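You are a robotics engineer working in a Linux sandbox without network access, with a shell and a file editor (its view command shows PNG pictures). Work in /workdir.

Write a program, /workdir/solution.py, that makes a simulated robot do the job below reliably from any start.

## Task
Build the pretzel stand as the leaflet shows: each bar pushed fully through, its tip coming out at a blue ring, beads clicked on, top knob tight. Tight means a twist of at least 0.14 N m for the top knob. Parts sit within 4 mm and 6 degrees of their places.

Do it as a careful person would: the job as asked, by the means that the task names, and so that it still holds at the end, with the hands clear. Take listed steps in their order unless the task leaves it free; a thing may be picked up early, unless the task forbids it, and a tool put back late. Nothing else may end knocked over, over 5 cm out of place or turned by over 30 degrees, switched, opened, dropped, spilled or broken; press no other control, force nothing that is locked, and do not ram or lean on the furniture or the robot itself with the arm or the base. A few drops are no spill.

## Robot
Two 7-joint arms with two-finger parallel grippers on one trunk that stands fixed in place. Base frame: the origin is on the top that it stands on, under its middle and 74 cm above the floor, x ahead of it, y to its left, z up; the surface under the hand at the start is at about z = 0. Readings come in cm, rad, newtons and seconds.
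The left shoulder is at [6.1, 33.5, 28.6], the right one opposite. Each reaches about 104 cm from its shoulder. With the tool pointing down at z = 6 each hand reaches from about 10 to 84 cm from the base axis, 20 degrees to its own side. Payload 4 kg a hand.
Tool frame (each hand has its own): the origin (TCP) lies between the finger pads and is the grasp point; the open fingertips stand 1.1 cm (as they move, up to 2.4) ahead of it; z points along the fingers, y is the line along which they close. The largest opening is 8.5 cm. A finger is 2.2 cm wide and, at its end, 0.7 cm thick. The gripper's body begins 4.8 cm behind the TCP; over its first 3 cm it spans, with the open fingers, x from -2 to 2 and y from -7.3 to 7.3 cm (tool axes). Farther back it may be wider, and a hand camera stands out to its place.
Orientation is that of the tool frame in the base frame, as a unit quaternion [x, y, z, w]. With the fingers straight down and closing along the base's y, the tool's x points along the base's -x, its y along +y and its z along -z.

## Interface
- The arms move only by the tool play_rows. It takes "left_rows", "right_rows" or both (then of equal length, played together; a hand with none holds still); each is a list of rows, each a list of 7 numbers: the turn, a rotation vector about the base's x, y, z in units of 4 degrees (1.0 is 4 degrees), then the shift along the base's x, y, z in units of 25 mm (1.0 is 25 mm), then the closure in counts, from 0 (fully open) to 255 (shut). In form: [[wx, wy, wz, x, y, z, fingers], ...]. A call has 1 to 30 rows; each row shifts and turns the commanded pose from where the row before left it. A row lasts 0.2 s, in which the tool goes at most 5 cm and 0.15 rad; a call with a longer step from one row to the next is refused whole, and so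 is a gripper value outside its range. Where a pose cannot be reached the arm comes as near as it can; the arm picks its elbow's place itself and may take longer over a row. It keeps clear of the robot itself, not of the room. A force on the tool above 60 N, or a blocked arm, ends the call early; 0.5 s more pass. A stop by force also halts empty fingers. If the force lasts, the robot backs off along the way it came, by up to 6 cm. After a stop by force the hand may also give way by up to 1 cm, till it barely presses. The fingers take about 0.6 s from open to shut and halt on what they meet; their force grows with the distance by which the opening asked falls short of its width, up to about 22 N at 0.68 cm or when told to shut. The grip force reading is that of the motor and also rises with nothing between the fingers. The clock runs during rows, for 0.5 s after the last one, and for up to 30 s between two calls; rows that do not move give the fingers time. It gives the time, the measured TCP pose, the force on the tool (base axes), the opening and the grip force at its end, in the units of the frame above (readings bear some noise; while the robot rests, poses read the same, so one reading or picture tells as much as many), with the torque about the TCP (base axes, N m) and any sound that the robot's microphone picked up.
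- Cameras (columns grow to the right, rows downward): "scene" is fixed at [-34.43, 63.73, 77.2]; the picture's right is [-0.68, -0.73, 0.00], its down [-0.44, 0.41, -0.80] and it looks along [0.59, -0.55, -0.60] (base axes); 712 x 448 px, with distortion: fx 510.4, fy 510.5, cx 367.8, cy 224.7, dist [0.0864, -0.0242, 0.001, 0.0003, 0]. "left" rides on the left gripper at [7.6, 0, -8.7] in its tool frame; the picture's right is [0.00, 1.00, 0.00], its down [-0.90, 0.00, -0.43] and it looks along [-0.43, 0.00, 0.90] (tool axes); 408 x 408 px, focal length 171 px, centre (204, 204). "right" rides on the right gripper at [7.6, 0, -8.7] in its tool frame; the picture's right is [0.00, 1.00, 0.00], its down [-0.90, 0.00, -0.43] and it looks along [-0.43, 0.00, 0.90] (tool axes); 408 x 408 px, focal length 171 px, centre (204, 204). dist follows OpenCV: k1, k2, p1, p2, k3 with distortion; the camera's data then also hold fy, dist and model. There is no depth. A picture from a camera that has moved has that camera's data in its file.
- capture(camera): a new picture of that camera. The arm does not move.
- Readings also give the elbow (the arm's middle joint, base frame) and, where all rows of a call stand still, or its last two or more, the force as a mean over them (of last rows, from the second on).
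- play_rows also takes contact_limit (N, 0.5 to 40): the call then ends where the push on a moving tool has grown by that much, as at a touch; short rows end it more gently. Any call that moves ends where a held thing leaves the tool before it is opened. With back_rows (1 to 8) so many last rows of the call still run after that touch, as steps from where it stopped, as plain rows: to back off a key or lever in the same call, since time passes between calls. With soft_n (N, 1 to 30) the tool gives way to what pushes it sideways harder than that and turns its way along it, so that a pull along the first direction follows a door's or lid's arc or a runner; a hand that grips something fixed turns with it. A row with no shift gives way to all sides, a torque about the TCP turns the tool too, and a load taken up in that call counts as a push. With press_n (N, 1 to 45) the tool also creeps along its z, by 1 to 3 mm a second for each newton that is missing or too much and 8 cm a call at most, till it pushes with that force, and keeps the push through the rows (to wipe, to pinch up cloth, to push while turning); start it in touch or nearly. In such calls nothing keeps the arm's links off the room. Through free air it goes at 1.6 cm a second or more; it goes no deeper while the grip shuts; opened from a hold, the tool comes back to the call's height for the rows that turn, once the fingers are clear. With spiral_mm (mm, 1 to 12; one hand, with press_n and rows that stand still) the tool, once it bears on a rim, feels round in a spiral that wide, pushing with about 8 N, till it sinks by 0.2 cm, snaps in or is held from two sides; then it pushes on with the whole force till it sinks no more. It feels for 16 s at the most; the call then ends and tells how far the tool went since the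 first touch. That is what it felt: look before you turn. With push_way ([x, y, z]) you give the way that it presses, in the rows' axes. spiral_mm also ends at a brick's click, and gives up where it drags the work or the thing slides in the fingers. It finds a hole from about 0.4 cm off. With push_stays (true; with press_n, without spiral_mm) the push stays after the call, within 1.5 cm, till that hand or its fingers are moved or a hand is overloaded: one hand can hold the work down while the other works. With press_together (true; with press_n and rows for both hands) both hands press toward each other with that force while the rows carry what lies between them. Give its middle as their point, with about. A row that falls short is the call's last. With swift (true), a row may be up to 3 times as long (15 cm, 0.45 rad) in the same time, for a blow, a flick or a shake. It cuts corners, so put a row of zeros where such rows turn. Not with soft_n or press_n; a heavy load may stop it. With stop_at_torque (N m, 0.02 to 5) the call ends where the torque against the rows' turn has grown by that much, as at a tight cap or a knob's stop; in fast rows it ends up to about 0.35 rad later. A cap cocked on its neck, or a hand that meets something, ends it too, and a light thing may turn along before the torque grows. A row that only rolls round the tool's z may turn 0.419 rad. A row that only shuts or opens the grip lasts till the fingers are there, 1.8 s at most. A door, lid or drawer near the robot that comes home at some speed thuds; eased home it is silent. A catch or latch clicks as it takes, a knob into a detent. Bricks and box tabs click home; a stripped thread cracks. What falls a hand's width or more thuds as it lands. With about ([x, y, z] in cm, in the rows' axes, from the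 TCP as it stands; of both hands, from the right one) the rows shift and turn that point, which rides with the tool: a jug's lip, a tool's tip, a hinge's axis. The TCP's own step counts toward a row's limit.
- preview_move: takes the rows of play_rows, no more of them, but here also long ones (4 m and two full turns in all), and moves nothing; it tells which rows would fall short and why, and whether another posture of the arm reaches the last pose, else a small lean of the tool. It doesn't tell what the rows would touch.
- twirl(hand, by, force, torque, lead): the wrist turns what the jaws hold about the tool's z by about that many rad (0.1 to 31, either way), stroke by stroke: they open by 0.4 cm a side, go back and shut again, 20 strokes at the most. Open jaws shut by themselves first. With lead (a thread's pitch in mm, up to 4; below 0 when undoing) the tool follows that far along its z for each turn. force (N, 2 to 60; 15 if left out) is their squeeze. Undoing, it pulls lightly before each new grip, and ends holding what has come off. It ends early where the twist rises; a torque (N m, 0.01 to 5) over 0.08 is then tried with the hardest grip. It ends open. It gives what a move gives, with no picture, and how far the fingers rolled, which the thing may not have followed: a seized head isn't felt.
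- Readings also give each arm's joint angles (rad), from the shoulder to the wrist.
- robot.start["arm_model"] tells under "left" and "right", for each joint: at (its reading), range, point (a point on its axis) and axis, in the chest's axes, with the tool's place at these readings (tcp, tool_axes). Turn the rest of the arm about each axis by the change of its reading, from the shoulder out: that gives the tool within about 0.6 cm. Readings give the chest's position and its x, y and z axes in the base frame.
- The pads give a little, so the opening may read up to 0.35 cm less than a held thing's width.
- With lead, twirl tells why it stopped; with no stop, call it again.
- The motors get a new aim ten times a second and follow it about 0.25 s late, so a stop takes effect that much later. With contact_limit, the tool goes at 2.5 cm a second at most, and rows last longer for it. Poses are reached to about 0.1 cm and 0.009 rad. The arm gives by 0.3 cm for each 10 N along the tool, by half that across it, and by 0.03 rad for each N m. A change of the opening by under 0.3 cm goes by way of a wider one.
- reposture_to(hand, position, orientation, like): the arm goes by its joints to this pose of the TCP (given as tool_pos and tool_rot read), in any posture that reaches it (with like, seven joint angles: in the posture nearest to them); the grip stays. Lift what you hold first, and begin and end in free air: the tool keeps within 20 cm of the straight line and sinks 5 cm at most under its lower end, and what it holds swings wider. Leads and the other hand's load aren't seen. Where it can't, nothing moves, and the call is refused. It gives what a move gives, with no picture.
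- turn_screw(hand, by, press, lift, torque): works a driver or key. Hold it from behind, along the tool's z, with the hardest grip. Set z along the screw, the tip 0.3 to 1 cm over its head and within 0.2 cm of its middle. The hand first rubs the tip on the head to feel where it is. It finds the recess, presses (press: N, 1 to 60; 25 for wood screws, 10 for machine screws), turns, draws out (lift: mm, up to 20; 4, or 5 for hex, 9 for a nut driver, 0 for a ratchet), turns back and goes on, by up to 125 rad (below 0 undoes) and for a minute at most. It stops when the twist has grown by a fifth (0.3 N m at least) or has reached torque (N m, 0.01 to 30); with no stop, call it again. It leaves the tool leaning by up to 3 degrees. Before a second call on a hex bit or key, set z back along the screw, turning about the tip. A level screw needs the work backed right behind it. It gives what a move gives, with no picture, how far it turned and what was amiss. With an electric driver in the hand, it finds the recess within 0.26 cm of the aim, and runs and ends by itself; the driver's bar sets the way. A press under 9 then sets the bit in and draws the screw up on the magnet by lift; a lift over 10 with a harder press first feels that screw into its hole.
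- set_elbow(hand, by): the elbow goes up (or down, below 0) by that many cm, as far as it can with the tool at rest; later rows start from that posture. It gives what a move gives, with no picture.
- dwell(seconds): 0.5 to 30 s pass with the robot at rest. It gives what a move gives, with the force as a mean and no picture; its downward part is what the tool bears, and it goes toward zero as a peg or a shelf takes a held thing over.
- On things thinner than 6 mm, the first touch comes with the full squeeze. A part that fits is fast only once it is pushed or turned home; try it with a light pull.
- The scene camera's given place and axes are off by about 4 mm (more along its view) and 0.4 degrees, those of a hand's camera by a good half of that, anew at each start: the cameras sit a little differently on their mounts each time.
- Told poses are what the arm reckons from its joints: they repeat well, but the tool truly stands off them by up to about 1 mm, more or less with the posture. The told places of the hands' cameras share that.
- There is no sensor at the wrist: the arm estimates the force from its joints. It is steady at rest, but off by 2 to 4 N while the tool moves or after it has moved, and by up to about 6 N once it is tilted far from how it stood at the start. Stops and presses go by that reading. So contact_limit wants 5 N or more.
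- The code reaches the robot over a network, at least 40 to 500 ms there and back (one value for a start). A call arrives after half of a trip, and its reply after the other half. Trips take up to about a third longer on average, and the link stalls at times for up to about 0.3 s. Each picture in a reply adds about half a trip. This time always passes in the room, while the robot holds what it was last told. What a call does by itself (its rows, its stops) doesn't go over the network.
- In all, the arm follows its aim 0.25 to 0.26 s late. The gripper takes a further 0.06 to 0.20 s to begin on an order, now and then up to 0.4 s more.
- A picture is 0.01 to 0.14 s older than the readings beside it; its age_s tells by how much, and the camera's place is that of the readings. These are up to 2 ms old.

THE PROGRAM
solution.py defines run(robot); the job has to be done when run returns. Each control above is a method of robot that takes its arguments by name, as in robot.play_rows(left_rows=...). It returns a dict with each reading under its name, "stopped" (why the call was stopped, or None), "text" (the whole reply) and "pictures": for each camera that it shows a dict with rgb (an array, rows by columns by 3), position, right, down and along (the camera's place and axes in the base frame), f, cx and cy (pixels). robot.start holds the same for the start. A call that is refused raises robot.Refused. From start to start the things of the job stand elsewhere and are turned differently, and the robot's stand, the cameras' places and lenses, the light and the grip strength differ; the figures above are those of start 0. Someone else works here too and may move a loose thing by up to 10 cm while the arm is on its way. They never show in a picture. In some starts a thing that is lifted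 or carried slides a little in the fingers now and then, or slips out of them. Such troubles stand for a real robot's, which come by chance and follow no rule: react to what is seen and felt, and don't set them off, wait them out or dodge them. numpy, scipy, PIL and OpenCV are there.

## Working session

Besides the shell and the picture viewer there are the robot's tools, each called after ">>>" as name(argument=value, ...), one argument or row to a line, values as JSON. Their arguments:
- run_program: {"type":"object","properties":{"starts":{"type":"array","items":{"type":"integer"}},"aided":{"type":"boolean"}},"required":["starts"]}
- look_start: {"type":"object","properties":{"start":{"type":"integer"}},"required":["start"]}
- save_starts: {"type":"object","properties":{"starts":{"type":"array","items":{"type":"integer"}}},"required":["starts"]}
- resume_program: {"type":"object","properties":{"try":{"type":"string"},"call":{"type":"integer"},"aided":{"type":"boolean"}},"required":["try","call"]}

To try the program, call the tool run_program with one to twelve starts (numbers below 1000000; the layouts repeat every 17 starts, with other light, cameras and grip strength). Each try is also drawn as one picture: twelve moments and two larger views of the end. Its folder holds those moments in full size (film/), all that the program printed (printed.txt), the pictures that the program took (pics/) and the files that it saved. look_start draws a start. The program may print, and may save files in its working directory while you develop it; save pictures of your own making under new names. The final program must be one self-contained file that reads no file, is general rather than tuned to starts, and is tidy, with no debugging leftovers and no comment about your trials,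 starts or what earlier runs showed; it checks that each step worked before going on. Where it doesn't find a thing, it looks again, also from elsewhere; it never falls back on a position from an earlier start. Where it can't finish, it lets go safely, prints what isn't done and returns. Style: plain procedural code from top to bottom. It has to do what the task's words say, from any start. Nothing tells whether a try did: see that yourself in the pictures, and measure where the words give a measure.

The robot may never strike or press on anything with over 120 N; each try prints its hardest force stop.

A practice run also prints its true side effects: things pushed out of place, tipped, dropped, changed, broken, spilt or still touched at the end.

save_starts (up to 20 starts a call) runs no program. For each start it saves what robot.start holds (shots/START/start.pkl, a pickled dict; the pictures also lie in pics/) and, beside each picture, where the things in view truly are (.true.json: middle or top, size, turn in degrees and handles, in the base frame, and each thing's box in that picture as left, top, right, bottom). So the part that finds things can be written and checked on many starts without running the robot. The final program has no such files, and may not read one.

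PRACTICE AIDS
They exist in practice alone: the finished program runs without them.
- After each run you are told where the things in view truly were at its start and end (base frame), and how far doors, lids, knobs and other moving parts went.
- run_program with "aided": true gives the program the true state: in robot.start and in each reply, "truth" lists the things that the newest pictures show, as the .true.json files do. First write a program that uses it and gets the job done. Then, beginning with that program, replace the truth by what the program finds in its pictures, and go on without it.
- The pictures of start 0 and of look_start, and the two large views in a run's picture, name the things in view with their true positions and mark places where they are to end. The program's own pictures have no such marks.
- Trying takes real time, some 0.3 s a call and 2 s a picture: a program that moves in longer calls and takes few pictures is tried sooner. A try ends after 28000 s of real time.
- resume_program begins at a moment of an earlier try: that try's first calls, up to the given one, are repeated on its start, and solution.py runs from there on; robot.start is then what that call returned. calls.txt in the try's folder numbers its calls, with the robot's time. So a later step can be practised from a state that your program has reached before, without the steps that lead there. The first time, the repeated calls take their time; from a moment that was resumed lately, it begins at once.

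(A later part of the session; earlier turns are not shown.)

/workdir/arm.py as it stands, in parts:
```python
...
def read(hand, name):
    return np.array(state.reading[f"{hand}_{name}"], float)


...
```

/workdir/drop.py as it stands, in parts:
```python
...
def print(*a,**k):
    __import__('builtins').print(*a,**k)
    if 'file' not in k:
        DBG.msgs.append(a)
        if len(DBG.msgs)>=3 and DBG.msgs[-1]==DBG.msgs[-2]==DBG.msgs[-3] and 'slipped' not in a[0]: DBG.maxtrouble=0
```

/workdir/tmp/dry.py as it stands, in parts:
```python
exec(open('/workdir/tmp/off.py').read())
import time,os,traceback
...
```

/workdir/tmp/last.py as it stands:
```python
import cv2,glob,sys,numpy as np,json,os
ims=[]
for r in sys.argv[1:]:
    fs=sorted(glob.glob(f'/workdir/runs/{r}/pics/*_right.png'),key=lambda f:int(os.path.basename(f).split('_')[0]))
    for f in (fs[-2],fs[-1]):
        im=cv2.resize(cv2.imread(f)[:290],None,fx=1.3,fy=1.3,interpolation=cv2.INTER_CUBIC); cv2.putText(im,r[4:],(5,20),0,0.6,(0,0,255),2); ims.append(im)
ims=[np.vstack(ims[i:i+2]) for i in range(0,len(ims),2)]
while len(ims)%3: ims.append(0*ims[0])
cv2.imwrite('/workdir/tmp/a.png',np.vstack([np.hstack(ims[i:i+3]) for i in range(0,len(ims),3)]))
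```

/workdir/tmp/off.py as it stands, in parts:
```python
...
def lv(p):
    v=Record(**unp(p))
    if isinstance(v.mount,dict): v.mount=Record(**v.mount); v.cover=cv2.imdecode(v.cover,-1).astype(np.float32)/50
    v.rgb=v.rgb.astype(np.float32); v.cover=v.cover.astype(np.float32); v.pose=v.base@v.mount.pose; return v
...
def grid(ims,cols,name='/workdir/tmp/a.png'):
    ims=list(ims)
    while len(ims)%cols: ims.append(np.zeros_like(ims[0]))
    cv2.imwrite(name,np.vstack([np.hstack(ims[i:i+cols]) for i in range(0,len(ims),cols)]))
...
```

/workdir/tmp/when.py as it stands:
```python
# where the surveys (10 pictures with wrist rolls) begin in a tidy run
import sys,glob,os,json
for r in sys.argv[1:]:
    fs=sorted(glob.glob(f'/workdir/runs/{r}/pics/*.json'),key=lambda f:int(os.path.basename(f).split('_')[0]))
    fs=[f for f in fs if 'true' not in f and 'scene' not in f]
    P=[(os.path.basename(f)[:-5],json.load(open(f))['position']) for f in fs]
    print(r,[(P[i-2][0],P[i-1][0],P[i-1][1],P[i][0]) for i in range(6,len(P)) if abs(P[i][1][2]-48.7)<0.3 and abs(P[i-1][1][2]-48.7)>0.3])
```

View /workdir/tmp/a.png

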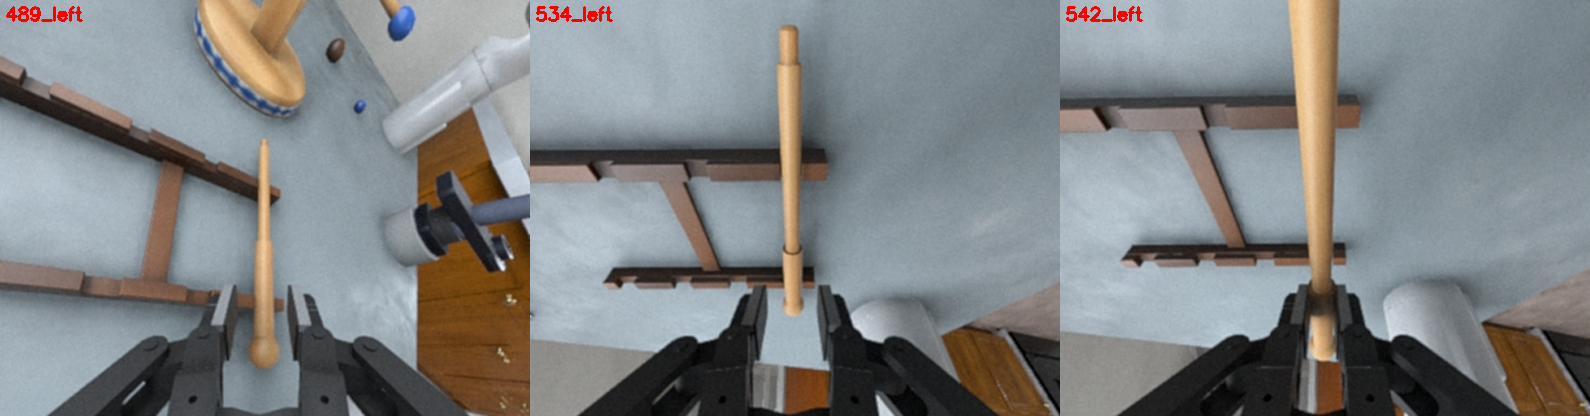

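>>> run_program(
  starts=[112,113,114,115,116],
)

```text
start 112: the program ran to its end; ended at 1792 s after 765 calls; force stops 0; side effects: none; picture: runs/038_start112/film.png
truly, at the start (base frame, cm): round foot middle [27.6, 28.4, 1.5], turned 60.0 degrees; square post middle [27.3, 6.3, 1.5], turned -133.0 degrees; hanging bar middle [37.0, 53.4, 2.0], turned 158.0 degrees; hanging bar middle [41.7, 51.5, 2.0], turned -22.0 degrees; hanging bar middle [46.6, 49.6, 2.0], turned -22.0 degrees; hanging bar middle [51.4, 47.7, 2.0], turned -22.0 degrees; end bead middle [19.6, 12.0, 1.1], turned 60.0 degrees; end bead middle [15.1, 9.3, 1.1], turned 66.0 degrees; end bead middle [3.8, 11.6, 1.1], turned -51.0 degrees; end bead middle [-14.3, 9.2, 1.1], turned 131.0 degrees; top knob middle [10.4, 17.6, 1.8], turned 120.0 degrees; bar rest middle [44.4, 50.9, 1.0], turned -112.0 degrees; leaflet middle [69.3, 33.1, 13.3], turned -131.0 degrees
truly, at the end (base frame, cm): round foot middle [30.6, 19.3, 1.5], turned 87.0 degrees; square post middle [30.6, 19.3, 14.9], turned 178.0 degrees; hanging bar middle [30.7, 19.9, 25.5], turned 180.0 degrees; hanging bar middle [30.1, 19.4, 21.5], turned 85.0 degrees; hanging bar middle [30.6, 18.8, 17.5], turned 177.0 degrees; hanging bar middle [31.2, 19.3, 13.5], turned 89.0 degrees; end bead middle [20.6, 19.7, 13.5], turned 88.0 degrees; end bead middle [31.0, 29.4, 17.5], turned -2.0 degrees; end bead middle [40.7, 19.0, 21.5], turned 89.0 degrees; end bead middle [30.3, 9.3, 25.5], turned 178.0 degrees; top knob middle [30.6, 19.3, 29.8], turned 158.0 degrees; bar rest middle [44.1, 51.1, 1.0], turned -111.0 degrees
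Trouble: the post is not where it was expected.
The pretzel stand is built.

start 113: the program ran to its end; ended at 1853 s after 815 calls; force stops 0; side effects: none; picture: runs/038_start113/film.png
truly, at the start (base frame, cm): round foot middle [16.4, -0.6, 1.5], turned 146.0 degrees; square post middle [39.6, -10.9, 1.5], turned -120.0 degrees; hanging bar middle [18.2, 31.2, 2.0], turned 150.0 degrees; hanging bar middle [22.6, 28.7, 2.0], turned -30.0 degrees; hanging bar middle [27.1, 26.1, 2.0], turned -30.0 degrees; hanging bar middle [31.6, 23.5, 2.0], turned -30.0 degrees; end bead middle [24.7, -29.0, 1.1], turned 35.0 degrees; end bead middle [6.7, -20.8, 1.1], turned 123.0 degrees; end bead middle [22.8, -41.7, 1.1], turned 61.0 degrees; end bead middle [29.3, -41.6, 1.1], turned -96.0 degrees; top knob middle [17.7, -28.4, 1.8], turned -103.0 degrees; leaflet middle [55.4, 37.7, 13.3], turned -93.0 degrees; bar rest middle [25.1, 27.8, 1.0], turned -120.0 degrees
truly, at the end (base frame, cm): round foot middle [36.8, 3.3, 1.5], turned 175.0 degrees; square post middle [36.9, 3.3, 14.9], turned 175.0 degrees; hanging bar middle [36.9, 3.9, 25.5], turned 176.0 degrees; hanging bar middle [36.3, 3.3, 21.5], turned 85.0 degrees; hanging bar middle [36.8, 2.6, 17.5], turned 175.0 degrees; hanging bar middle [37.4, 3.2, 13.5], turned -95.0 degrees; end bead middle [37.6, 13.2, 17.5], turned 175.0 degrees; end bead middle [36.1, -6.6, 25.5], turned 175.0 degrees; end bead middle [46.9, 2.5, 21.5], turned -94.0 degrees; end bead middle [26.9, 4.1, 13.5], turned -94.0 degrees; top knob middle [36.9, 3.3, 29.8], turned -19.0 degrees; leaflet middle [55.4, 37.7, 13.3], turned -93.0 degrees; bar rest middle [25.3, 27.7, 1.0], turned -120.0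 degrees
Trouble: the right hand did not get hold of its part.
Trouble: the post did not go into the foot.
The pretzel stand is built.

start 114: the program ran to its end; ended at 1644 s after 741 calls; force stops 0; side effects: none; picture: runs/038_start114/film.png
truly, at the start (base frame, cm): round foot middle [21.3, 15.9, 1.5], turned 77.0 degrees; square post middle [44.2, 2.6, 1.5], turned -79.0 degrees; hanging bar middle [24.2, 46.9, 2.0], turned 169.0 degrees; hanging bar middle [29.1, 46.0, 2.0], turned -11.0 degrees; hanging bar middle [34.2, 45.0, 2.0], turned -11.0 degrees; hanging bar middle [39.3, 44.0, 2.0], turned -11.0 degrees; end bead middle [19.8, -5.1, 1.1], turned -128.0 degrees; end bead middle [13.8, -5.4, 1.1], turned -99.0 degrees; end bead middle [6.2, -9.6, 1.1], turned 10.0 degrees; end bead middle [24.1, -21.5, 1.1], turned -155.0 degrees; top knob middle [26.4, -2.5, 1.8], turned 101.0 degrees; leaflet middle [57.3, 45.9, 13.3], turned -80.0 degrees; bar rest middle [31.8, 45.9, 1.0], turned -101.0 degrees
truly, at the end (base frame, cm): round foot middle [36.4, 2.6, 1.5], turned 84.0 degrees; square post middle [36.4, 2.6, 14.9], turned 175.0 degrees; hanging bar middle [36.5, 3.2, 25.5], turned 178.0 degrees; hanging bar middle [35.8, 2.6, 21.5], turned 85.0 degrees; hanging bar middle [36.4, 2.0, 17.5], turned 175.0 degrees; hanging bar middle [37.1, 2.5, 13.5], turned -95.0 degrees; end bead middle [37.2, 12.5, 17.5], turned 176.0 degrees; end bead middle [46.4, 1.7, 21.5], turned -95.0 degrees; end bead middle [26.5, 3.4, 13.5], turned 85.0 degrees; top knob middle [36.4, 2.6, 29.8], turned 75.0 degrees; bar rest middle [31.9, 45.9, 1.0], turned -101.0 degrees; leaflet middle [57.3, 45.9, 13.3], turned -80.0 degrees
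Trouble: the post slipped in the right hand.
Trouble: the post slipped in the right hand.
The pretzel stand is built.

start 115: the program ran to its end; ended at 1618 s after 688 calls; force stops 0; side effects: none; picture: runs/038_start115/film.png
truly, at the start (base frame, cm): round foot middle [17.7, -11.9, 1.5], turned 124.0 degrees; square post middle [40.2, -27.5, 1.5], turned -85.0 degrees; hanging bar middle [16.9, 16.8, 2.0], turned -147.0 degrees; hanging bar middle [21.1, 19.5, 2.0], turned 32.0 degrees; hanging bar middle [25.5, 22.3, 2.0], turned 32.0 degrees; hanging bar middle [29.9, 25.1, 2.0], turned 32.0 degrees; end bead middle [32.3, -32.2, 1.1], turned 170.0 degrees; end bead middle [27.8, -26.1, 1.1], turned 168.0 degrees; end bead middle [20.0, -26.0, 1.1], turned 116.0 degrees; end bead middle [29.6, -43.9, 1.1], turned -65.0 degrees; top knob middle [33.1, -19.8, 1.8], turned 58.0 degrees; bar rest middle [23.2, 21.4, 1.0], turned -58.0 degrees
truly, at the end (base frame, cm): round foot middle [33.2, 0.3, 1.5], turned 88.0 degrees; square post middle [33.1, 0.4, 14.9], turned 179.0 degrees; hanging bar middle [33.2, 1.0, 25.5], turned 179.0 degrees; hanging bar middle [32.5, 0.4, 21.5], turned 88.0 degrees; hanging bar middle [33.1, -0.2, 17.5], turned 178.0 degrees; hanging bar middle [33.8, 0.3, 13.5], turned -91.0 degrees; end bead middle [23.2, 0.6, 13.5], turned 89.0 degrees; end bead middle [43.1, 0.1, 21.5], turned -91.0 degrees; end bead middle [32.9, -9.6, 25.5], turned 178.0 degrees; end bead middle [33.4, 10.4, 17.5], turned 179.0 degrees; top knob middle [33.1, 0.4, 29.8], turned 75.0 degrees; leaflet middle [57.3, 32.2, 13.3], turned -91.0 degrees; bar rest middle [23.1, 21.3, 1.0], turned -58.0 degrees
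The pretzel stand is built.

start 116: the program ran to its end; ended at 2198 s after 964 calls; force stops 0; side effects: none; picture: runs/038_start116/film.png
truly, at the start (base frame, cm): round foot middle [26.0, 22.8, 1.5], turned -180.0 degrees; square post middle [44.1, 2.6, 1.5], turned -101.0 degrees; hanging bar middle [25.2, 44.8, 2.0], turned -167.0 degrees; hanging bar middle [30.1, 46.0, 2.0], turned 13.0 degrees; hanging bar middle [35.2, 47.2, 2.0], turned 13.0 degrees; hanging bar middle [40.3, 48.4, 2.0], turned 13.0 degrees; end bead middle [16.1, 0.6, 1.1], turned -60.0 degrees; end bead middle [30.6, -4.0, 1.1], turned 66.0 degrees; end bead middle [12.7, -9.3, 1.1], turned -90.0 degrees; end bead middle [8.8, -11.5, 1.1], turned 92.0 degrees; top knob middle [31.1, -12.9, 1.8], turned -114.0 degrees; leaflet middle [58.0, 47.6, 13.3], turned -90.0 degrees; bar rest middle [32.7, 47.0, 1.0], turned -77.0 degrees
truly, at the end (base frame, cm): round foot middle [37.0, 5.0, 1.5], turned -93.0 degrees; square post middle [37.0, 5.0, 14.9], turned 178.0 degrees; hanging bar middle [37.0, 5.6, 25.5], turned 179.0 degrees; hanging bar middle [36.3, 5.0, 21.5], turned -91.0 degrees; hanging bar middle [36.9, 4.2, 17.5], turned 175.0 degrees; hanging bar middle [37.5, 5.0, 13.5], turned -92.0 degrees; end bead middle [37.3, 14.8, 17.6], turned -180.0 degrees; end bead middle [26.9, 5.3, 13.5], turned -92.0 degrees; end bead middle [36.6, -5.0, 25.5], turned -2.0 degrees; end bead middle [46.9, 4.7, 21.5], turned -92.0 degrees; top knob middle [37.0, 5.0, 29.8], turned -96.0 degrees; bar rest middle [32.7, 47.1, 1.0], turned -77.0 degrees; leaflet middle [58.0, 47.6, 13.3], turned -90.0 degrees
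Trouble: the bead slipped in the right hand.
Trouble: the bead slipped in the right hand.
Trouble: the bead slipped in the right hand.
The pretzel stand is built.
```

```bash
cd /workdir; python3 tmp/last.py 038_start114 038_start116 038_start113; cat t1.py; ./mk.sh core.py arm.py see.py job.py dbg.py t1.py
```

```text
DBG.maxtrouble=5
built
```

View /workdir/tmp/a.png

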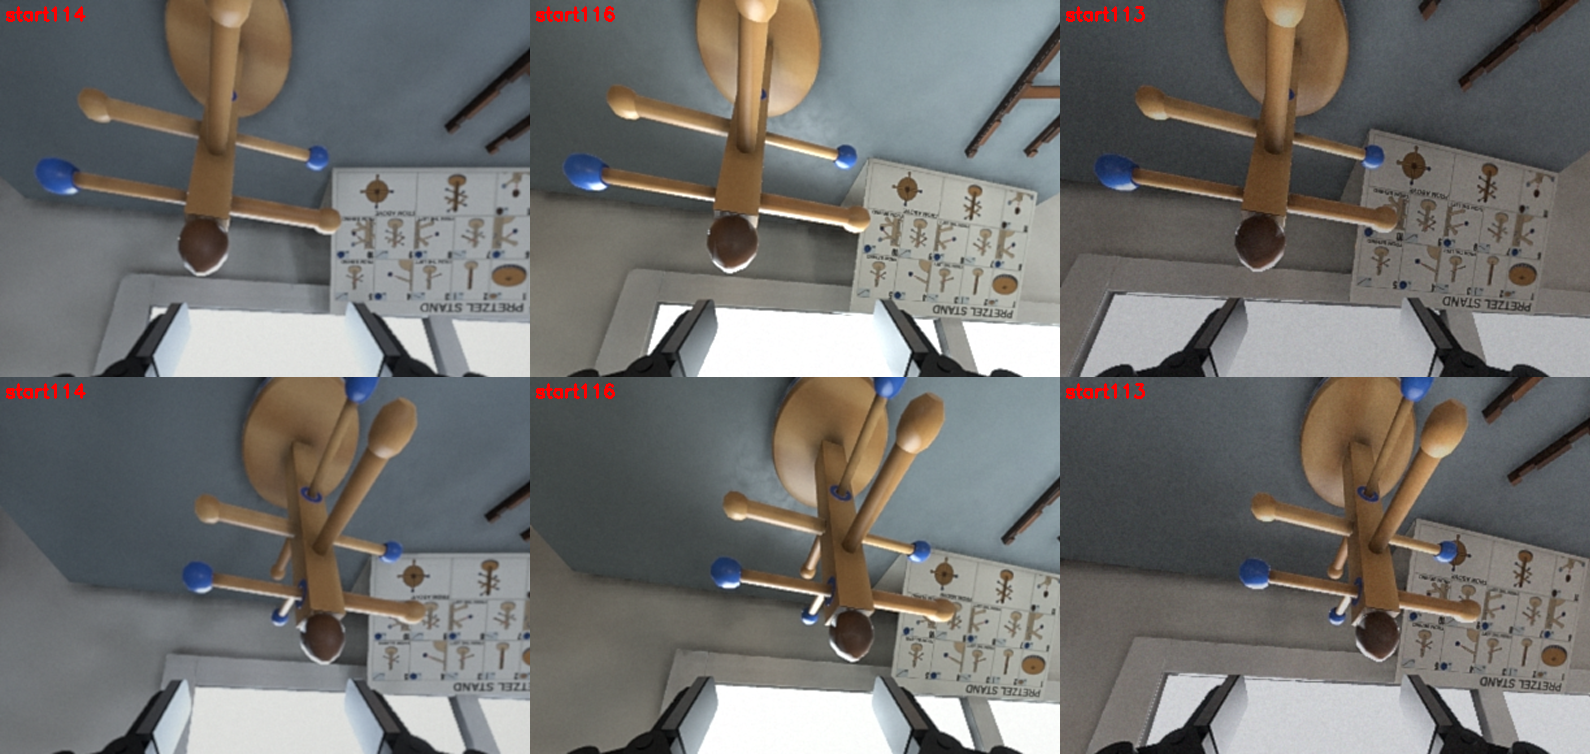

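>>> run_program(
  starts=[111,112,113],
  aided=true,
)

```text
start 111: the program ran to its end; ended at 1936 s after 827 calls; force stops 0; side effects: none; picture: runs/039_start111/film.png
truly, at the start (base frame, cm): round foot middle [17.5, -6.2, 1.5], turned -47.0 degrees; square post middle [43.9, -15.3, 1.5], turned -90.0 degrees; hanging bar middle [23.9, 22.0, 2.0], turned -153.0 degrees; hanging bar middle [28.4, 24.3, 2.0], turned 27.0 degrees; hanging bar middle [33.0, 26.7, 2.0], turned 27.0 degrees; hanging bar middle [37.6, 29.1, 2.0], turned 27.0 degrees; end bead middle [18.8, -21.8, 1.1], turned 95.0 degrees; end bead middle [36.4, -28.1, 1.1], turned -68.0 degrees; end bead middle [35.1, -36.0, 1.1], turned -93.0 degrees; end bead middle [34.5, -48.6, 1.1], turned 88.0 degrees; top knob middle [29.2, -27.3, 1.8], turned 166.0 degrees; leaflet middle [59.4, 28.6, 13.3], turned -89.0 degrees; bar rest middle [30.5, 25.9, 1.0], turned -63.0 degrees
truly, at the end (base frame, cm): round foot middle [35.5, 0.3, 1.5], turned -3.0 degrees; square post middle [35.5, 0.3, 14.9], turned 176.0 degrees; hanging bar middle [35.5, 1.0, 25.5], turned -175.0 degrees; hanging bar middle [34.9, 0.4, 21.5], turned 86.0 degrees; hanging bar middle [35.4, -0.3, 17.5], turned 176.0 degrees; hanging bar middle [36.0, 0.3, 13.5], turned 86.0 degrees; end bead middle [34.9, -9.6, 25.7], turned 176.0 degrees; end bead middle [25.4, 1.0, 13.5], turned -94.0 degrees; end bead middle [36.1, 10.3, 17.5], turned 176.0 degrees; end bead middle [45.5, -0.3, 21.5], turned -94.0 degrees; top knob middle [35.5, 0.3, 29.8], turned -38.0 degrees; bar rest middle [30.1, 25.9, 1.0], turned -69.0 degrees; leaflet middle [59.4, 28.6, 13.3], turned -89.0 degrees
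Trouble: the left hand did not get hold of its part.
Trouble: the bead is not where it was expected.
Trouble: the knob is not where it was expected.
The pretzel stand is built.

start 112: the program ran to its end; ended at 1567 s after 655 calls; force stops 0; side effects: none; picture: runs/039_start112/film.png
truly, at the start (base frame, cm): round foot middle [27.6, 28.4, 1.5], turned 60.0 degrees; square post middle [27.3, 6.3, 1.5], turned -133.0 degrees; hanging bar middle [37.0, 53.4, 2.0], turned 158.0 degrees; hanging bar middle [41.7, 51.5, 2.0], turned -22.0 degrees; hanging bar middle [46.6, 49.6, 2.0], turned -22.0 degrees; hanging bar middle [51.4, 47.7, 2.0], turned -22.0 degrees; end bead middle [19.6, 12.0, 1.1], turned 60.0 degrees; end bead middle [15.1, 9.3, 1.1], turned 66.0 degrees; end bead middle [3.8, 11.6, 1.1], turned -51.0 degrees; end bead middle [-14.3, 9.2, 1.1], turned 131.0 degrees; top knob middle [10.4, 17.6, 1.8], turned 120.0 degrees; bar rest middle [44.4, 50.9, 1.0], turned -112.0 degrees; leaflet middle [69.3, 33.1, 13.3], turned -131.0 degrees
truly, at the end (base frame, cm): round foot middle [30.4, 19.7, 1.5], turned 89.0 degrees; square post middle [30.4, 19.7, 14.9], turned -179.0 degrees; hanging bar middle [30.4, 20.3, 25.5], turned -169.0 degrees; hanging bar middle [29.8, 19.7, 21.5], turned 90.0 degrees; hanging bar middle [30.4, 19.1, 17.5], turned -180.0 degrees; hanging bar middle [31.1, 19.7, 13.5], turned -92.0 degrees; end bead middle [20.5, 19.4, 13.5], turned 91.0 degrees; end bead middle [30.2, 29.7, 17.5], turned 1.0 degrees; end bead middle [40.4, 19.8, 21.5], turned 91.0 degrees; end bead middle [30.4, 9.7, 25.5], turned -180.0 degrees; top knob middle [30.4, 19.7, 29.8], turned 80.0 degrees; bar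 rest middle [44.1, 51.0, 1.0], turned -111.0 degrees
Trouble: the post is not where it was expected.
The pretzel stand is built.

start 113: the program ran to its end; ended at 2220 s after 961 calls; force stops 0; side effects: none; picture: runs/039_start113/film.png
truly, at the start (base frame, cm): round foot middle [16.4, -0.6, 1.5], turned 146.0 degrees; square post middle [39.6, -10.9, 1.5], turned -120.0 degrees; hanging bar middle [18.2, 31.2, 2.0], turned 150.0 degrees; hanging bar middle [22.6, 28.7, 2.0], turned -30.0 degrees; hanging bar middle [27.1, 26.1, 2.0], turned -30.0 degrees; hanging bar middle [31.6, 23.5, 2.0], turned -30.0 degrees; end bead middle [24.7, -29.0, 1.1], turned 35.0 degrees; end bead middle [6.7, -20.8, 1.1], turned 123.0 degrees; end bead middle [22.8, -41.7, 1.1], turned 61.0 degrees; end bead middle [29.3, -41.6, 1.1], turned -96.0 degrees; top knob middle [17.7, -28.4, 1.8], turned -103.0 degrees; leaflet middle [55.4, 37.7, 13.3], turned -93.0 degrees; bar rest middle [25.1, 27.8, 1.0], turned -120.0 degrees
truly, at the end (base frame, cm): round foot middle [36.0, 3.1, 1.5], turned 84.0 degrees; square post middle [36.0, 3.0, 14.9], turned 175.0 degrees; hanging bar middle [36.0, 3.7, 25.5], turned 178.0 degrees; hanging bar middle [35.3, 3.1, 21.5], turned 84.0 degrees; hanging bar middle [35.9, 2.5, 17.5], turned 174.0 degrees; hanging bar middle [36.5, 3.0, 13.5], turned -96.0 degrees; end bead middle [35.1, -6.9, 25.6], turned -7.0 degrees; end bead middle [45.9, 2.1, 21.5], turned -95.0 degrees; end bead middle [36.9, 13.0, 17.5], turned -5.0 degrees; end bead middle [26.0, 4.0, 13.5], turned -96.0 degrees; top knob middle [36.0, 3.0, 29.8], turned 7.0 degrees; leaflet middle [55.4, 37.7, 13.3], turned -93.0 degrees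; bar rest middle [25.2, 27.7, 1.0], turned -120.0 degrees
Trouble: the bead slipped in the right hand.
Trouble: the bead is not where it was expected.
Trouble: the bead slipped in the right hand.
Trouble: the bead slipped in the right hand.
The pretzel stand is built.
```

```bash
cd /workdir && cp old/final_a.py solution.py; for s in 111 112 113; do echo "=== $s"; grep -n -B4 -A1 "TROUBLE" runs/039_start$s/log.txt | cut -c1-215 | grep -v "^--$"; done; grep "OUT" runs/039_start111/log.txt | tail -5 | cut -c1-200
```

```text
=== 111
87-434 == build_level 3 t 878.8 cpu 62 real 1557
88-434 - turn_stand 3 t 878.8 cpu 62 real 1557
89-444 - set_bar 3 t 904.8 cpu 63 real 1603
90-451   confirm pick [451]  | bar m0.99 [23.2  22.69  1.95] d[-0.05  0.32  0.04] r[0.4 0.1 0. ] E[-0.07  0.06 -0.05]
91:457 TROUBLE the left hand did not get hold of its part ['fetch:1246', 'pick:1140', 'take:1124', 'shut_on:633']
92-457 == let_go t 963.3 cpu 63 real 1675
108-553   ! glide<set_bar<build_level l F [2.0, 2.1, -1.3] {'stopped': "stopped in row 24 (left hand): the force on the tool changed by as much as was asked; the commanded pose now lies on 
109-555 - push left 6 t 1175.9 cpu 99 real 2006
110-564   ! glide<push<build_level l F [-1.7, 2.1, 0.5] {'stopped': "stopped in row 10 (left hand): the force on the tool changed by as much as was asked; the commanded pose now lies on 
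111-571   confirm pick [571]  | bead m-1.00 [ 18.71 -21.7    1.05] d[0. 0. 0.] r[0. 0. 0.] E[-2.09  6.6  -0.05]
112:571 TROUBLE the bead is not where it was expected ['fetch:1246', 'pick:1136', 'confirm:1831', 'confirm:1034']
113-571 == let_go t 1213.5 cpu 100 real 2111
143-692   confirm pick [692]  | knob m0.96 [ 32.91 -17.02   7.8 ] d[-0.04 -0.06  0.  ] r[-0.  0. -0.] E[ 0.01 -0.02  0.  ]
144-698   confirm hold_top_bar [698]  | post m0.97 [35.7   0.47  3.1 ] d[ 0.02  0.14 -0.03] r[ 0.1 -0.2 -0.1] E[0.14 0.05 0.05]
145-709   confirm screw_on_knob [708, 709]  | post m0.98 [35.62  0.35  3.07] d[-0.08 -0.12 -0.04] r[-0.2  0.1 -0.1] E[ 0.07 -0.02  0.02] | knob m0.75 [35.43  0.44 34.67] d[-0.1  -0.04 -0.02] r[ 0. -0.  0.] E[ 0.03 -
146-715   confirm screw_on_knob [714, 715]  | post m-1.00 [35.62  0.35  3.07] d[0. 0. 0.] r[-0. -0.  0.] E[ 0.07 -0.02  0.02] | knob m-1.00 [35.5   0.39 31.28] d[0. 0. 0.] r[-0.  0.  0.] E[-0.   -0.01 -0.02]
147:715 TROUBLE the knob is not where it was expected ['screw_on_knob:1676', 'confirm:1831', 'confirm:1034']
148-715 == let_go t 1510.8 cpu 124 real 2649
=== 112
5-49 == set_post t 94.6 cpu 51 real 180
6-49 - shift_aside post t 94.6 cpu 51 real 180
7-56   confirm pick [56]  | post m0.94 [35.1  15.17  1.51] d[0.   0.04 0.09] r[-0.1  0.  -0. ] E[-0.04 -0.02  0.01]
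8-64   confirm pick [64]  | post m-1.00 [34.52 14.86  5.96] d[-0. -0. -0.] r[-0.  0.  0.] E[-0.76 -0.66 -0.02]
9:64 TROUBLE the post is not where it was expected ['shift_aside:1224', 'pick:1142', 'confirm:1831', 'confirm:1034']
10-64 == let_go t 147.1 cpu 54 real 237
=== 113
54-288   confirm pick [288]  | bead m1.00 [ 24.67 -29.04   1.05] d[ 0.02  0.02 -0.  ] r[-0.  0.  0.] E[-0.03 -0.04 -0.05]
55-293   confirm pick [293]  | bead m1.00 [ 24.73 -29.04   7.1 ] d[0.05 0.01 0.01] r[0. 0. 0.] E[-0.07 -0.04 -0.  ]
56-293 - set_bead bar bead t 595.2 cpu 53 real 1060
57-295   ! reposture<try_to_go<go r F [-0.7, -1.9, -3.0] {'stopped': 'stopped (right hand): the held thing left the tool; the commanded pose is now the measured one', 'heard': 'thud', 'st
58:296 TROUBLE the bead slipped in the right hand ['try_to_go:560', 'travel:540', 'reposture:526', 'check_load:644']
59-296 == let_go t 602.9 cpu 53 real 1074
105-524   confirm pick [524]  | bead m0.95 [30.8  -7.59  7.14] d[-0.02  0.01 -0.  ] r[-0. -0. -0.] E[-0.    0.01  0.04]
106-524 - put_down right t 1087.3 cpu 88 real 1906
107-530   confirm put_down [530]  | bead m0.95 [ 36.01 -17.     6.44] d[-0.    0.    0.01] r[ 0. -0. -0.] E[-0.09  0.   -0.06]
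108-533 - examine bead t 1111.1 cpu 88 real 1954
109:550 TROUBLE the bead is not where it was expected ['examine:1071']
110-550 == let_go t 1146.5 cpu 90 real 2002
117-597   confirm pick [597]  | bead m0.86 [ 33.59 -15.71   1.12] d[-0.01  0.05  0.  ] r[-0. -0.  0.] E[-0.01 -0.01  0.02]
118-602   confirm pick [602]  | bead m0.88 [ 33.62 -15.65   7.02] d[-0.08 -0.04  0.07] r[-0.  0. -0.] E[0.02 0.05 0.02]
119-602 - put_down right t 1274.8 cpu 123 real 2209
120-605   ! reposture<try_to_go<go r F [2.3, -4.6, 0.6] {'stopped': 'stopped (right hand): the held thing left the tool; the commanded pose is now the measured one', 'stopped (right hand
121:606 TROUBLE the bead slipped in the right hand ['try_to_go:560', 'travel:540', 'reposture:526', 'check_load:644']
122-606 == let_go t 1287.4 cpu 124 real 2234
146-750 - push left 6 t 1603.3 cpu 158 real 2728
147-758   ! glide<push<build_level l F [-1.6, 2.5, 0.2] {'stopped': "stopped in row 10 (left hand): the force on the tool changed by as much as was asked; the commanded pose now lies on 
148-765   confirm pick [765]  | bead m1.00 [ 32.91 -26.29   1.11] d[ 0.   -0.08 -0.  ] r[-0. -0.  0.] E[0.01 0.01 0.01]
149-769   ! glide<pick<fetch r F [-1.0, -1.5, 1.7] {'stopped': 'stopped in row 4 (right hand): the held thing left the tool; the commanded pose is now the measured one', 'stopped in
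150:770 TROUBLE the bead slipped in the right hand ['glide:598', '<genexpr>:598', 'play:589', 'check_load:644']
151-770 == let_go t 1649.0 cpu 159 real 2839
664   OUT 3 [ 0.03 -0.04] [(3, -0.05, 90), (2, -0.05, 90), (1, 0.15, 90), (0, 0.05, 90)] ([35.5, 0.4, 14.9], 0)
804   OUT 0 [0.01 0.05] [(3, 0.15, 89), (2, 0.06, 90), (1, 0.06, 90), (0, -0.05, 90)] ([35.5, 0.3, 14.9], 0)
810   OUT 1 [0.03 0.07] [(3, 0.15, 89), (2, 0.06, 90), (1, 0.06, 90), (0, -0.05, 90)] ([35.5, 0.3, 14.9], 0)
819   OUT 2 [-0.03 -0.05] [(3, 0.15, 89), (2, 0.06, 90), (1, 0.06, 90), (0, -0.05, 90)] ([35.5, 0.3, 14.9], 0)
825   OUT 3 [-0.    0.08] [(3, 0.15, 89), (2, 0.06, 90), (1, 0.06, 90), (0, -0.05, 90)] ([35.5, 0.3, 14.9], 0)
```

```bash
cd /workdir && cat tmp/cl.sh; awk '$1>=445 && $1<=461' runs/039_start111/calls.log | cut -c1-330; grep "confirm pick" runs/039_start111/log.txt | grep "bar " | cut -c1-150;  echo; awk '$1>=56 && $1<=66' runs/039_start112/calls.log | cut -c1-230; sed -n 9,24p runs/039_start112/log.txt | cut -c1-260
```

```text
#!/bin/bash
awk -v a=$2 -v b=$3 '$1>=a && $1<=b' /workdir/runs/$1/calls.log | sed -e 's/ q \[[^]]*\]//' -e 's/ T \[[^]]*\]//' -e "s/{'contact_limit': \([0-9]*\)}/L\1/" -e "s/{'stopped': .stopped in row \([0-9]*\) ([a-z]* hand): the force on the tool changed by as much as was asked/STOP r\1/" -e 's/; the com.*//' -e 's/glide<//' -e 's/, / /g' | grep -v -E "${4:-try_to_go}" | cut -c1-190
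445 open_to<pick<fetch l 906.3 [30.14, 39.51, 40.02] F [-0.6, 1.0, 1.7] T [-0.15, -0.03, 0.11] op 3.0 q [-0.27, -0.16, -0.0, 1.7, -0.0, 1.59, -2.35]  
446 reposture<try_to_go<go l 909.9 [32.16, 40.93, 30.13] F [-1.3, 1.4, -0.1] T [-0.31, -0.05, 0.14] op 3.0 q [-0.45, 0.06, -0.08, 1.83, -0.07, 1.41, -1.48]  
447 reposture<try_to_go<go l 913.3 [31.07, 41.12, 20.74] F [1.1, 1.5, 0.6] T [-0.17, 0.2, 0.09] op 3.0 q [-0.66, 0.28, -0.19, 1.96, -0.13, 1.24, -0.62]  
448 reposture<try_to_go<go l 916.8 [28.22, 39.37, 13.2] F [1.3, -0.3, 0.5] T [0.2, 0.23, -0.08] op 3.0 q [-0.84, 0.5, -0.26, 2.09, -0.2, 1.06, 0.26]  
449 reposture<try_to_go<go l 920.3 [25.18, 35.54, 8.38] F [1.1, 1.0, 0.2] T [-0.15, 0.17, -0.08] op 3.0 q [-1.03, 0.72, -0.36, 2.22, -0.26, 0.88, 1.12]  
450 reposture<try_to_go<go l 923.8 [23.03, 30.55, 6.56] F [0.7, 1.4, -0.5] T [-0.15, 0.07, -0.05] op 3.0 q [-1.23, 0.94, -0.45, 2.35, -0.33, 0.7, 1.99]  
452 glide<move<take l 926.6 [22.74, 27.49, 4.67] F [4.1, 1.2, 4.8] T [-0.08, 0.37, -0.38] op 3.03 q [-1.2, 1.04, -0.48, 2.42, -0.37, 0.52, 2.01] {'contact_limit': 15} 
453 glide<move<settle l 929.0 [22.43, 25.5, 3.22] F [2.6, 3.4, 7.0] T [-0.03, 0.14, 0.0] op 3.29 q [-1.18, 1.13, -0.5, 2.46, -0.39, 0.4, 2.02] {'contact_limit': 15} 
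454 glide<move<settle l 929.9 [22.47, 25.45, 3.15] F [-0.4, 3.7, 8.1] T [-0.03, 0.11, 0.06] op 3.29 q [-1.18, 1.13, -0.5, 2.46, -0.39, 0.4, 2.02] {'contact_limit': 15} 
455 glide<move<settle l 930.9 [22.48, 25.43, 3.14] F [-0.2, 3.1, 9.0] T [-0.02, 0.14, 0.09] op 3.29 q [-1.18, 1.13, -0.5, 2.46, -0.39, 0.4, 2.02] {'contact_limit': 15} 
456 glide<move<settle l 931.9 [22.48, 25.44, 3.12] F [0.8, 0.9, 11.2] T [0.11, 0.13, 0.03] op 3.26 q [-1.18, 1.13, -0.51, 2.46, -0.39, 0.39, 2.02] {'contact_limit': 15} 
457 shut_on<take<pick l 963.3 [22.51, 25.53, 3.01] F [2.3, 1.5, 10.2] T [-0.03, 0.17, -0.17] op 2.77 q [-1.18, 1.14, -0.5, 2.45, -0.39, 0.4, 2.02]  
458 open_to<let_go<let_go l 965.1 [22.31, 25.28, 3.43] F [1.1, -1.5, 9.3] T [0.05, 0.11, -0.17] op 5.07 q [-1.18, 1.13, -0.51, 2.46, -0.39, 0.4, 2.02]  
459 glide<withdraw<let_go l 968.3 [22.92, 30.51, 6.1] F [3.1, 2.1, -1.0] T [-0.27, 0.36, -0.4] op 4.85 q [-1.24, 0.96, -0.46, 2.36, -0.31, 0.68, 1.98] {'contact_limit': 15} 
460 open_to<let_go<let_go r 969.7 [35.65, 0.49, 35.57] F [-0.9, -1.1, -0.8] T [0.13, -0.35, 0.11] op 8.51 q [0.62, 0.35, -0.34, 1.3, 0.11, 1.52, 0.63]  
461 reposture<try_to_go<park r 973.0 [30.1, -39.49, 40.02] F [-0.1, -0.6, -0.9] T [0.09, -0.23, -0.03] op 8.51 q [-0.22, -0.16, 0.04, 1.7, 0.0, 1.6, 0.78]  
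116   confirm pick [116]  | bar m1.00 [37.21 29.97  1.89] d[ 0.01 -0.03 -0.06] r[ 0.2 -0.  -0. ] E[ 0.04  0.04 -0.11]
121   confirm pick [121]  | bar m0.99 [37.34 29.94  7.93] d[ 0.02 -0.09  0.05] r[ 0.1 -0.1  0. ] E[ 0.07  0.02 -0.06]
213   confirm pick [213]  | bar m1.00 [32.54 27.56  1.96] d[ 0.07  0.02 -0.03] r[ 0.1 -0.3  0. ] E[-0.04  0.04 -0.04]
221   confirm pick [221]  | bar m0.99 [32.53 27.61  8.02] d[ 0.05 -0.02  0.05] r[-0.2 -0.1 -0. ] E[0.05 0.09 0.01]
322   confirm pick [322]  | bar m0.99 [27.88 25.17  1.94] d[ 0.03  0.05 -0.04] r[ 0.  -0.1 -0. ] E[ 0.    0.04 -0.06]
328   confirm pick [328]  | bar m0.98 [27.89 25.1   7.99] d[ 0.02 -0.01  0.05] r[-0.  -0.4  0. ] E[ 0.01 -0.03 -0.02]
345   confirm pick [345]  | bar m1.00 [35.66 37.86  0.82] d[-0.08 -0.09  0.03] r[ 0.9 -0.  -0. ] E[ 0.03  0.06 -0.01]
352   confirm pick [352]  | bar m0.99 [35.64 37.83  6.81] d[-0.02  0.01  0.03] r[ 0.1 -0.2 -0. ] E[ 0.02  0.03 -0.03]
451   confirm pick [451]  | bar m0.99 [23.2  22.69  1.95] d[-0.05  0.32  0.04] r[0.4 0.1 0. ] E[-0.07  0.06 -0.05]
493   confirm pick [493]  | bar m0.98 [22.72 23.61  2.19] d[ 0.34 -0.03  0.02] r[-0.3  0.2  0. ] E[0.04 0.03 0.19]
500   confirm pick [500]  | bar m0.94 [22.72 23.58  8.14] d[-0.06 -0.05  0.02] r[ 0.  -0.2  0. ] E[0.04 0.01 0.14]
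512   confirm pick [512]  | bar m1.00 [36.59 42.07  0.94] d[ 0.04  0.03 -0.05] r[-0.1 -0.4  0. ] E[ 0.03 -0.02  0.11]
520   confirm pick [520]  | bar m1.00 [36.51 42.05  6.95] d[-0.   -0.07  0.02] r[ 0. -0.  0.] E[ 0.05 -0.04  0.11]

57 glide<move<take r 138.2 [31.59, 11.17, 4.38] F [1.4, -0.1, -1.9] T [0.08, -0.39, 0.01] op 5.53 q [0.85, 0.88, -0.46, 2.34, -0.56, -0.96, -2.74] {'contact_limit': 15} 
58 glide<move<settle r 139.9 [32.82, 12.57, 2.97] F [1.8, 1.7, 6.1] T [-0.51, 0.34, 0.1] op 5.53 q [0.83, 0.91, -0.44, 2.27, -0.56, -0.9, -2.7] {'contact_limit': 15} 
59 glide<move<settle r 140.8 [32.82, 12.57, 3.02] F [4.5, 1.3, 12.4] T [-1.3, 0.77, 0.02] op 5.53 q [0.83, 0.91, -0.45, 2.27, -0.56, -0.9, -2.71] {'contact_limit': 15} 
60 glide<move<settle r 141.8 [32.76, 12.56, 3.05] F [5.2, 2.5, 19.2] T [-1.9, 1.09, -0.11] op 5.53 q [0.83, 0.91, -0.45, 2.27, -0.56, -0.91, -2.71] {'contact_limit': 15} 
61 glide<move<settle r 142.8 [32.85, 12.52, 3.25] F [0.0, -0.2, 21.8] T [-2.14, 1.64, -0.02] op 5.53 q [0.83, 0.92, -0.47, 2.28, -0.56, -0.95, -2.7] {'contact_limit': 15} 
62 shut_on<take<pick r 145.5 [33.23, 12.68, 3.28] F [1.0, 1.0, 15.8] T [-1.95, 2.04, -0.39] op 3.0 q [0.83, 0.92, -0.47, 2.27, -0.58, -0.95, -2.7]  
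63 glide<pick<shift_aside r 147.1 [32.6, 12.3, 7.58] F [1.1, 0.9, -3.0] T [0.32, -0.36, -0.13] op 3.0 q [0.83, 0.82, -0.49, 2.33, -0.61, -0.96, -2.7]  
65 glide<withdraw<let_go l 150.6 [27.64, 17.57, 20.01] F [-2.4, -1.9, -1.6] T [0.34, -0.39, -0.19] op 8.52 q [1.65, 1.06, 2.16, 2.22, -0.82, 1.66, -1.12] {'contact_limit': 15} 
66 reposture<try_to_go<go r 153.7 [30.0, 9.42, 6.9] F [0.8, 0.4, -4.2] T [0.37, -0.55, -0.11] op 3.0 q [0.88, 0.79, -0.46, 2.41, -0.62, -0.94, -2.77]  
64 TROUBLE the post is not where it was expected ['shift_aside:1224', 'pick:1142', 'confirm:1831', 'confirm:1034']
64 == let_go t 147.1 cpu 54 real 237
65 - put_down right t 150.6 cpu 54 real 242
71   confirm put_down [71]  | post m-1.00 [ 21.28 -26.91   6.51] d[ 0. -0. -0.] r[0. 0. 0.] E[ 0.6   0.85 -0.03]
74 == survey t 174.2 cpu 56 real 281
100   found True foot[27.8,28.6,3.0]m0.98 post[20.5,-27.5,1.8]m0.83? bar[47.2,51.1,1.8]m0.96? bar[37.6,54.8,1.8]m0.98 bar[42.3,52.9,1.7]m0.96? bar[52.1,49.1,1.9]m0.95? knob[10.5,17.6,1.8]m0.93 bead[3.9,11.7,1.1]m0.90 bead[15.2,9.4,1.1]m0.93 bead[19.7,12.1,1.0]
100 == set_post t 225.1 cpu 93 real 382
103   confirm pick [103]  | post m0.93 [ 20.61 -27.58   1.85] d[ 0.    0.08 -0.01] r[ 0.2  0.  -0. ] E[0.12 0.07 0.25]
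109   confirm pick [109]  | post m0.88 [ 20.53 -27.72   7.44] d[-0.38 -0.07 -0.18] r[-0.7  1.2 -0. ] E[ 0.03 -0.02  0.07]
114   confirm set_post [114]  | foot m0.92 [27.68 28.36  3.  ] d[ 0.06 -0.22 -0.  ] r[-0.  0.  0.] E[ 0.08 -0.04  0.  ]
121   confirm set_post [120, 121]  | post m0.87 [27.84 28.2   6.43] d[0.17 0.01 0.08] r[ 0.1 -0.4 -0.1] E[ 0.1  -0.06  0.08] | foot m0.97 [27.67 28.37  3.  ] d[-0.01 -0.   -0.  ] r[0. 0. 0.] E[ 0.07 -0.03 -0.  ]
127   confirm set_post [126, 127]  | post m0.87 [27.74 28.41  6.03] d[-0.    0.01  0.03] r[ 0.1 -0.1 -0. ] E[ 0.05 -0.06  0.08] | foot m0.96 [27.67 28.4   3.  ] d[-0.03  0.02 -0.  ] r[-0.  0.  0.] E[ 0.07  0.   -0.  ]
129   ! glide<set_post<build r F [-0.5, 0.1, -1.5] {'stopped': "stopped in row 7 (right hand): the force on the tool changed by as much as was asked; the commanded pose now lies on 
129 - wiggle right t 297.3 cpu 94 real 475
132   confirm set_post [131, 132]  | post m0.87 [27.66 28.5   5.06] d[ 0.   -0.01 -0.01] r[-0.1 -0.1 -0.1] E[ 0.18 -0.07  0.01] | foot m0.94 [27.64 28.5   3.  ] d[-0.08  0.06 -0.  ] r[-0.  0.  0.] E[ 0.04 -0.   -0.  ]
135   confirm set_post [134, 135]  | post m0.90 [27.64 28.28  5.58] d[ 0.04  0.01 -0.12] r[ 0.1 -0.1  0. ] E[ 0.17 -0.07 -0.07] | foot m0.94 [27.59 28.49  2.99] d[-0.03 -0.04 -0.  ] r[-0.  0.  0.] E[-0.01 -0.01 -0.01]
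```

```bash
cd /workdir && export OMP_NUM_THREADS=1 OPENBLAS_NUM_THREADS=1; cat > tmp/v3.py <<'E'
exec(open('/workdir/tmp/off.py').read())
ims=[]
for r,ns in (('039_start111',[451,714,715]),('039_start112',[56,64]),):
    for n in ns:
        v=lv(f'/workdir/runs/{r}/v{n:04d}.pkl'); im=cv2.resize(np.clip(v.rgb[:330,:,::-1],0,255).astype(np.uint8),None,fx=1.25,fy=1.25,interpolation=cv2.INTER_CUBIC); cv2.putText(im,f'{r[9:]} {n}',(5,20),0,0.6,(0,0,255),2); ims.append(im)
import os
f=sorted(glob.glob('/workdir/runs/038_start113/pics/*_right.png'),key=lambda f:int(os.path.basename(f).split('_')[0])); print([os.path.basename(x)[:3] for x in f[:40]])
grid(ims,3)
E
python3 tmp/v3.py; python3 tmp/when.py 038_start113 038_start112 038_start114
```

```text
['000', '004', '024', '027', '029', '032', '034', '038', '041', '043', '045', '048', '071', '103', '106', '108', '110', '112', '116', '124', '126', '136', '145', '155', '157', '163', '170', '173', '178', '186', '188', '193', '198', '206', '231', '233', '235', '237', '239', '248']
038_start113 [('065_left', '071_right', [43.26, -3.95, 17.59], '085_left'), ('198_right', '206_right', [35.93, -21.05, 19.49], '218_left')]
038_start112 [('081_right', '090_right', [28.36, -14.22, 9.02], '100_left')]
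038_start114 [('063_left', '072_right', [44.93, -0.77, 18.5], '086_left'), ('122_right', '127_right', [43.95, 3.55, 20.44], '134_left')]
```

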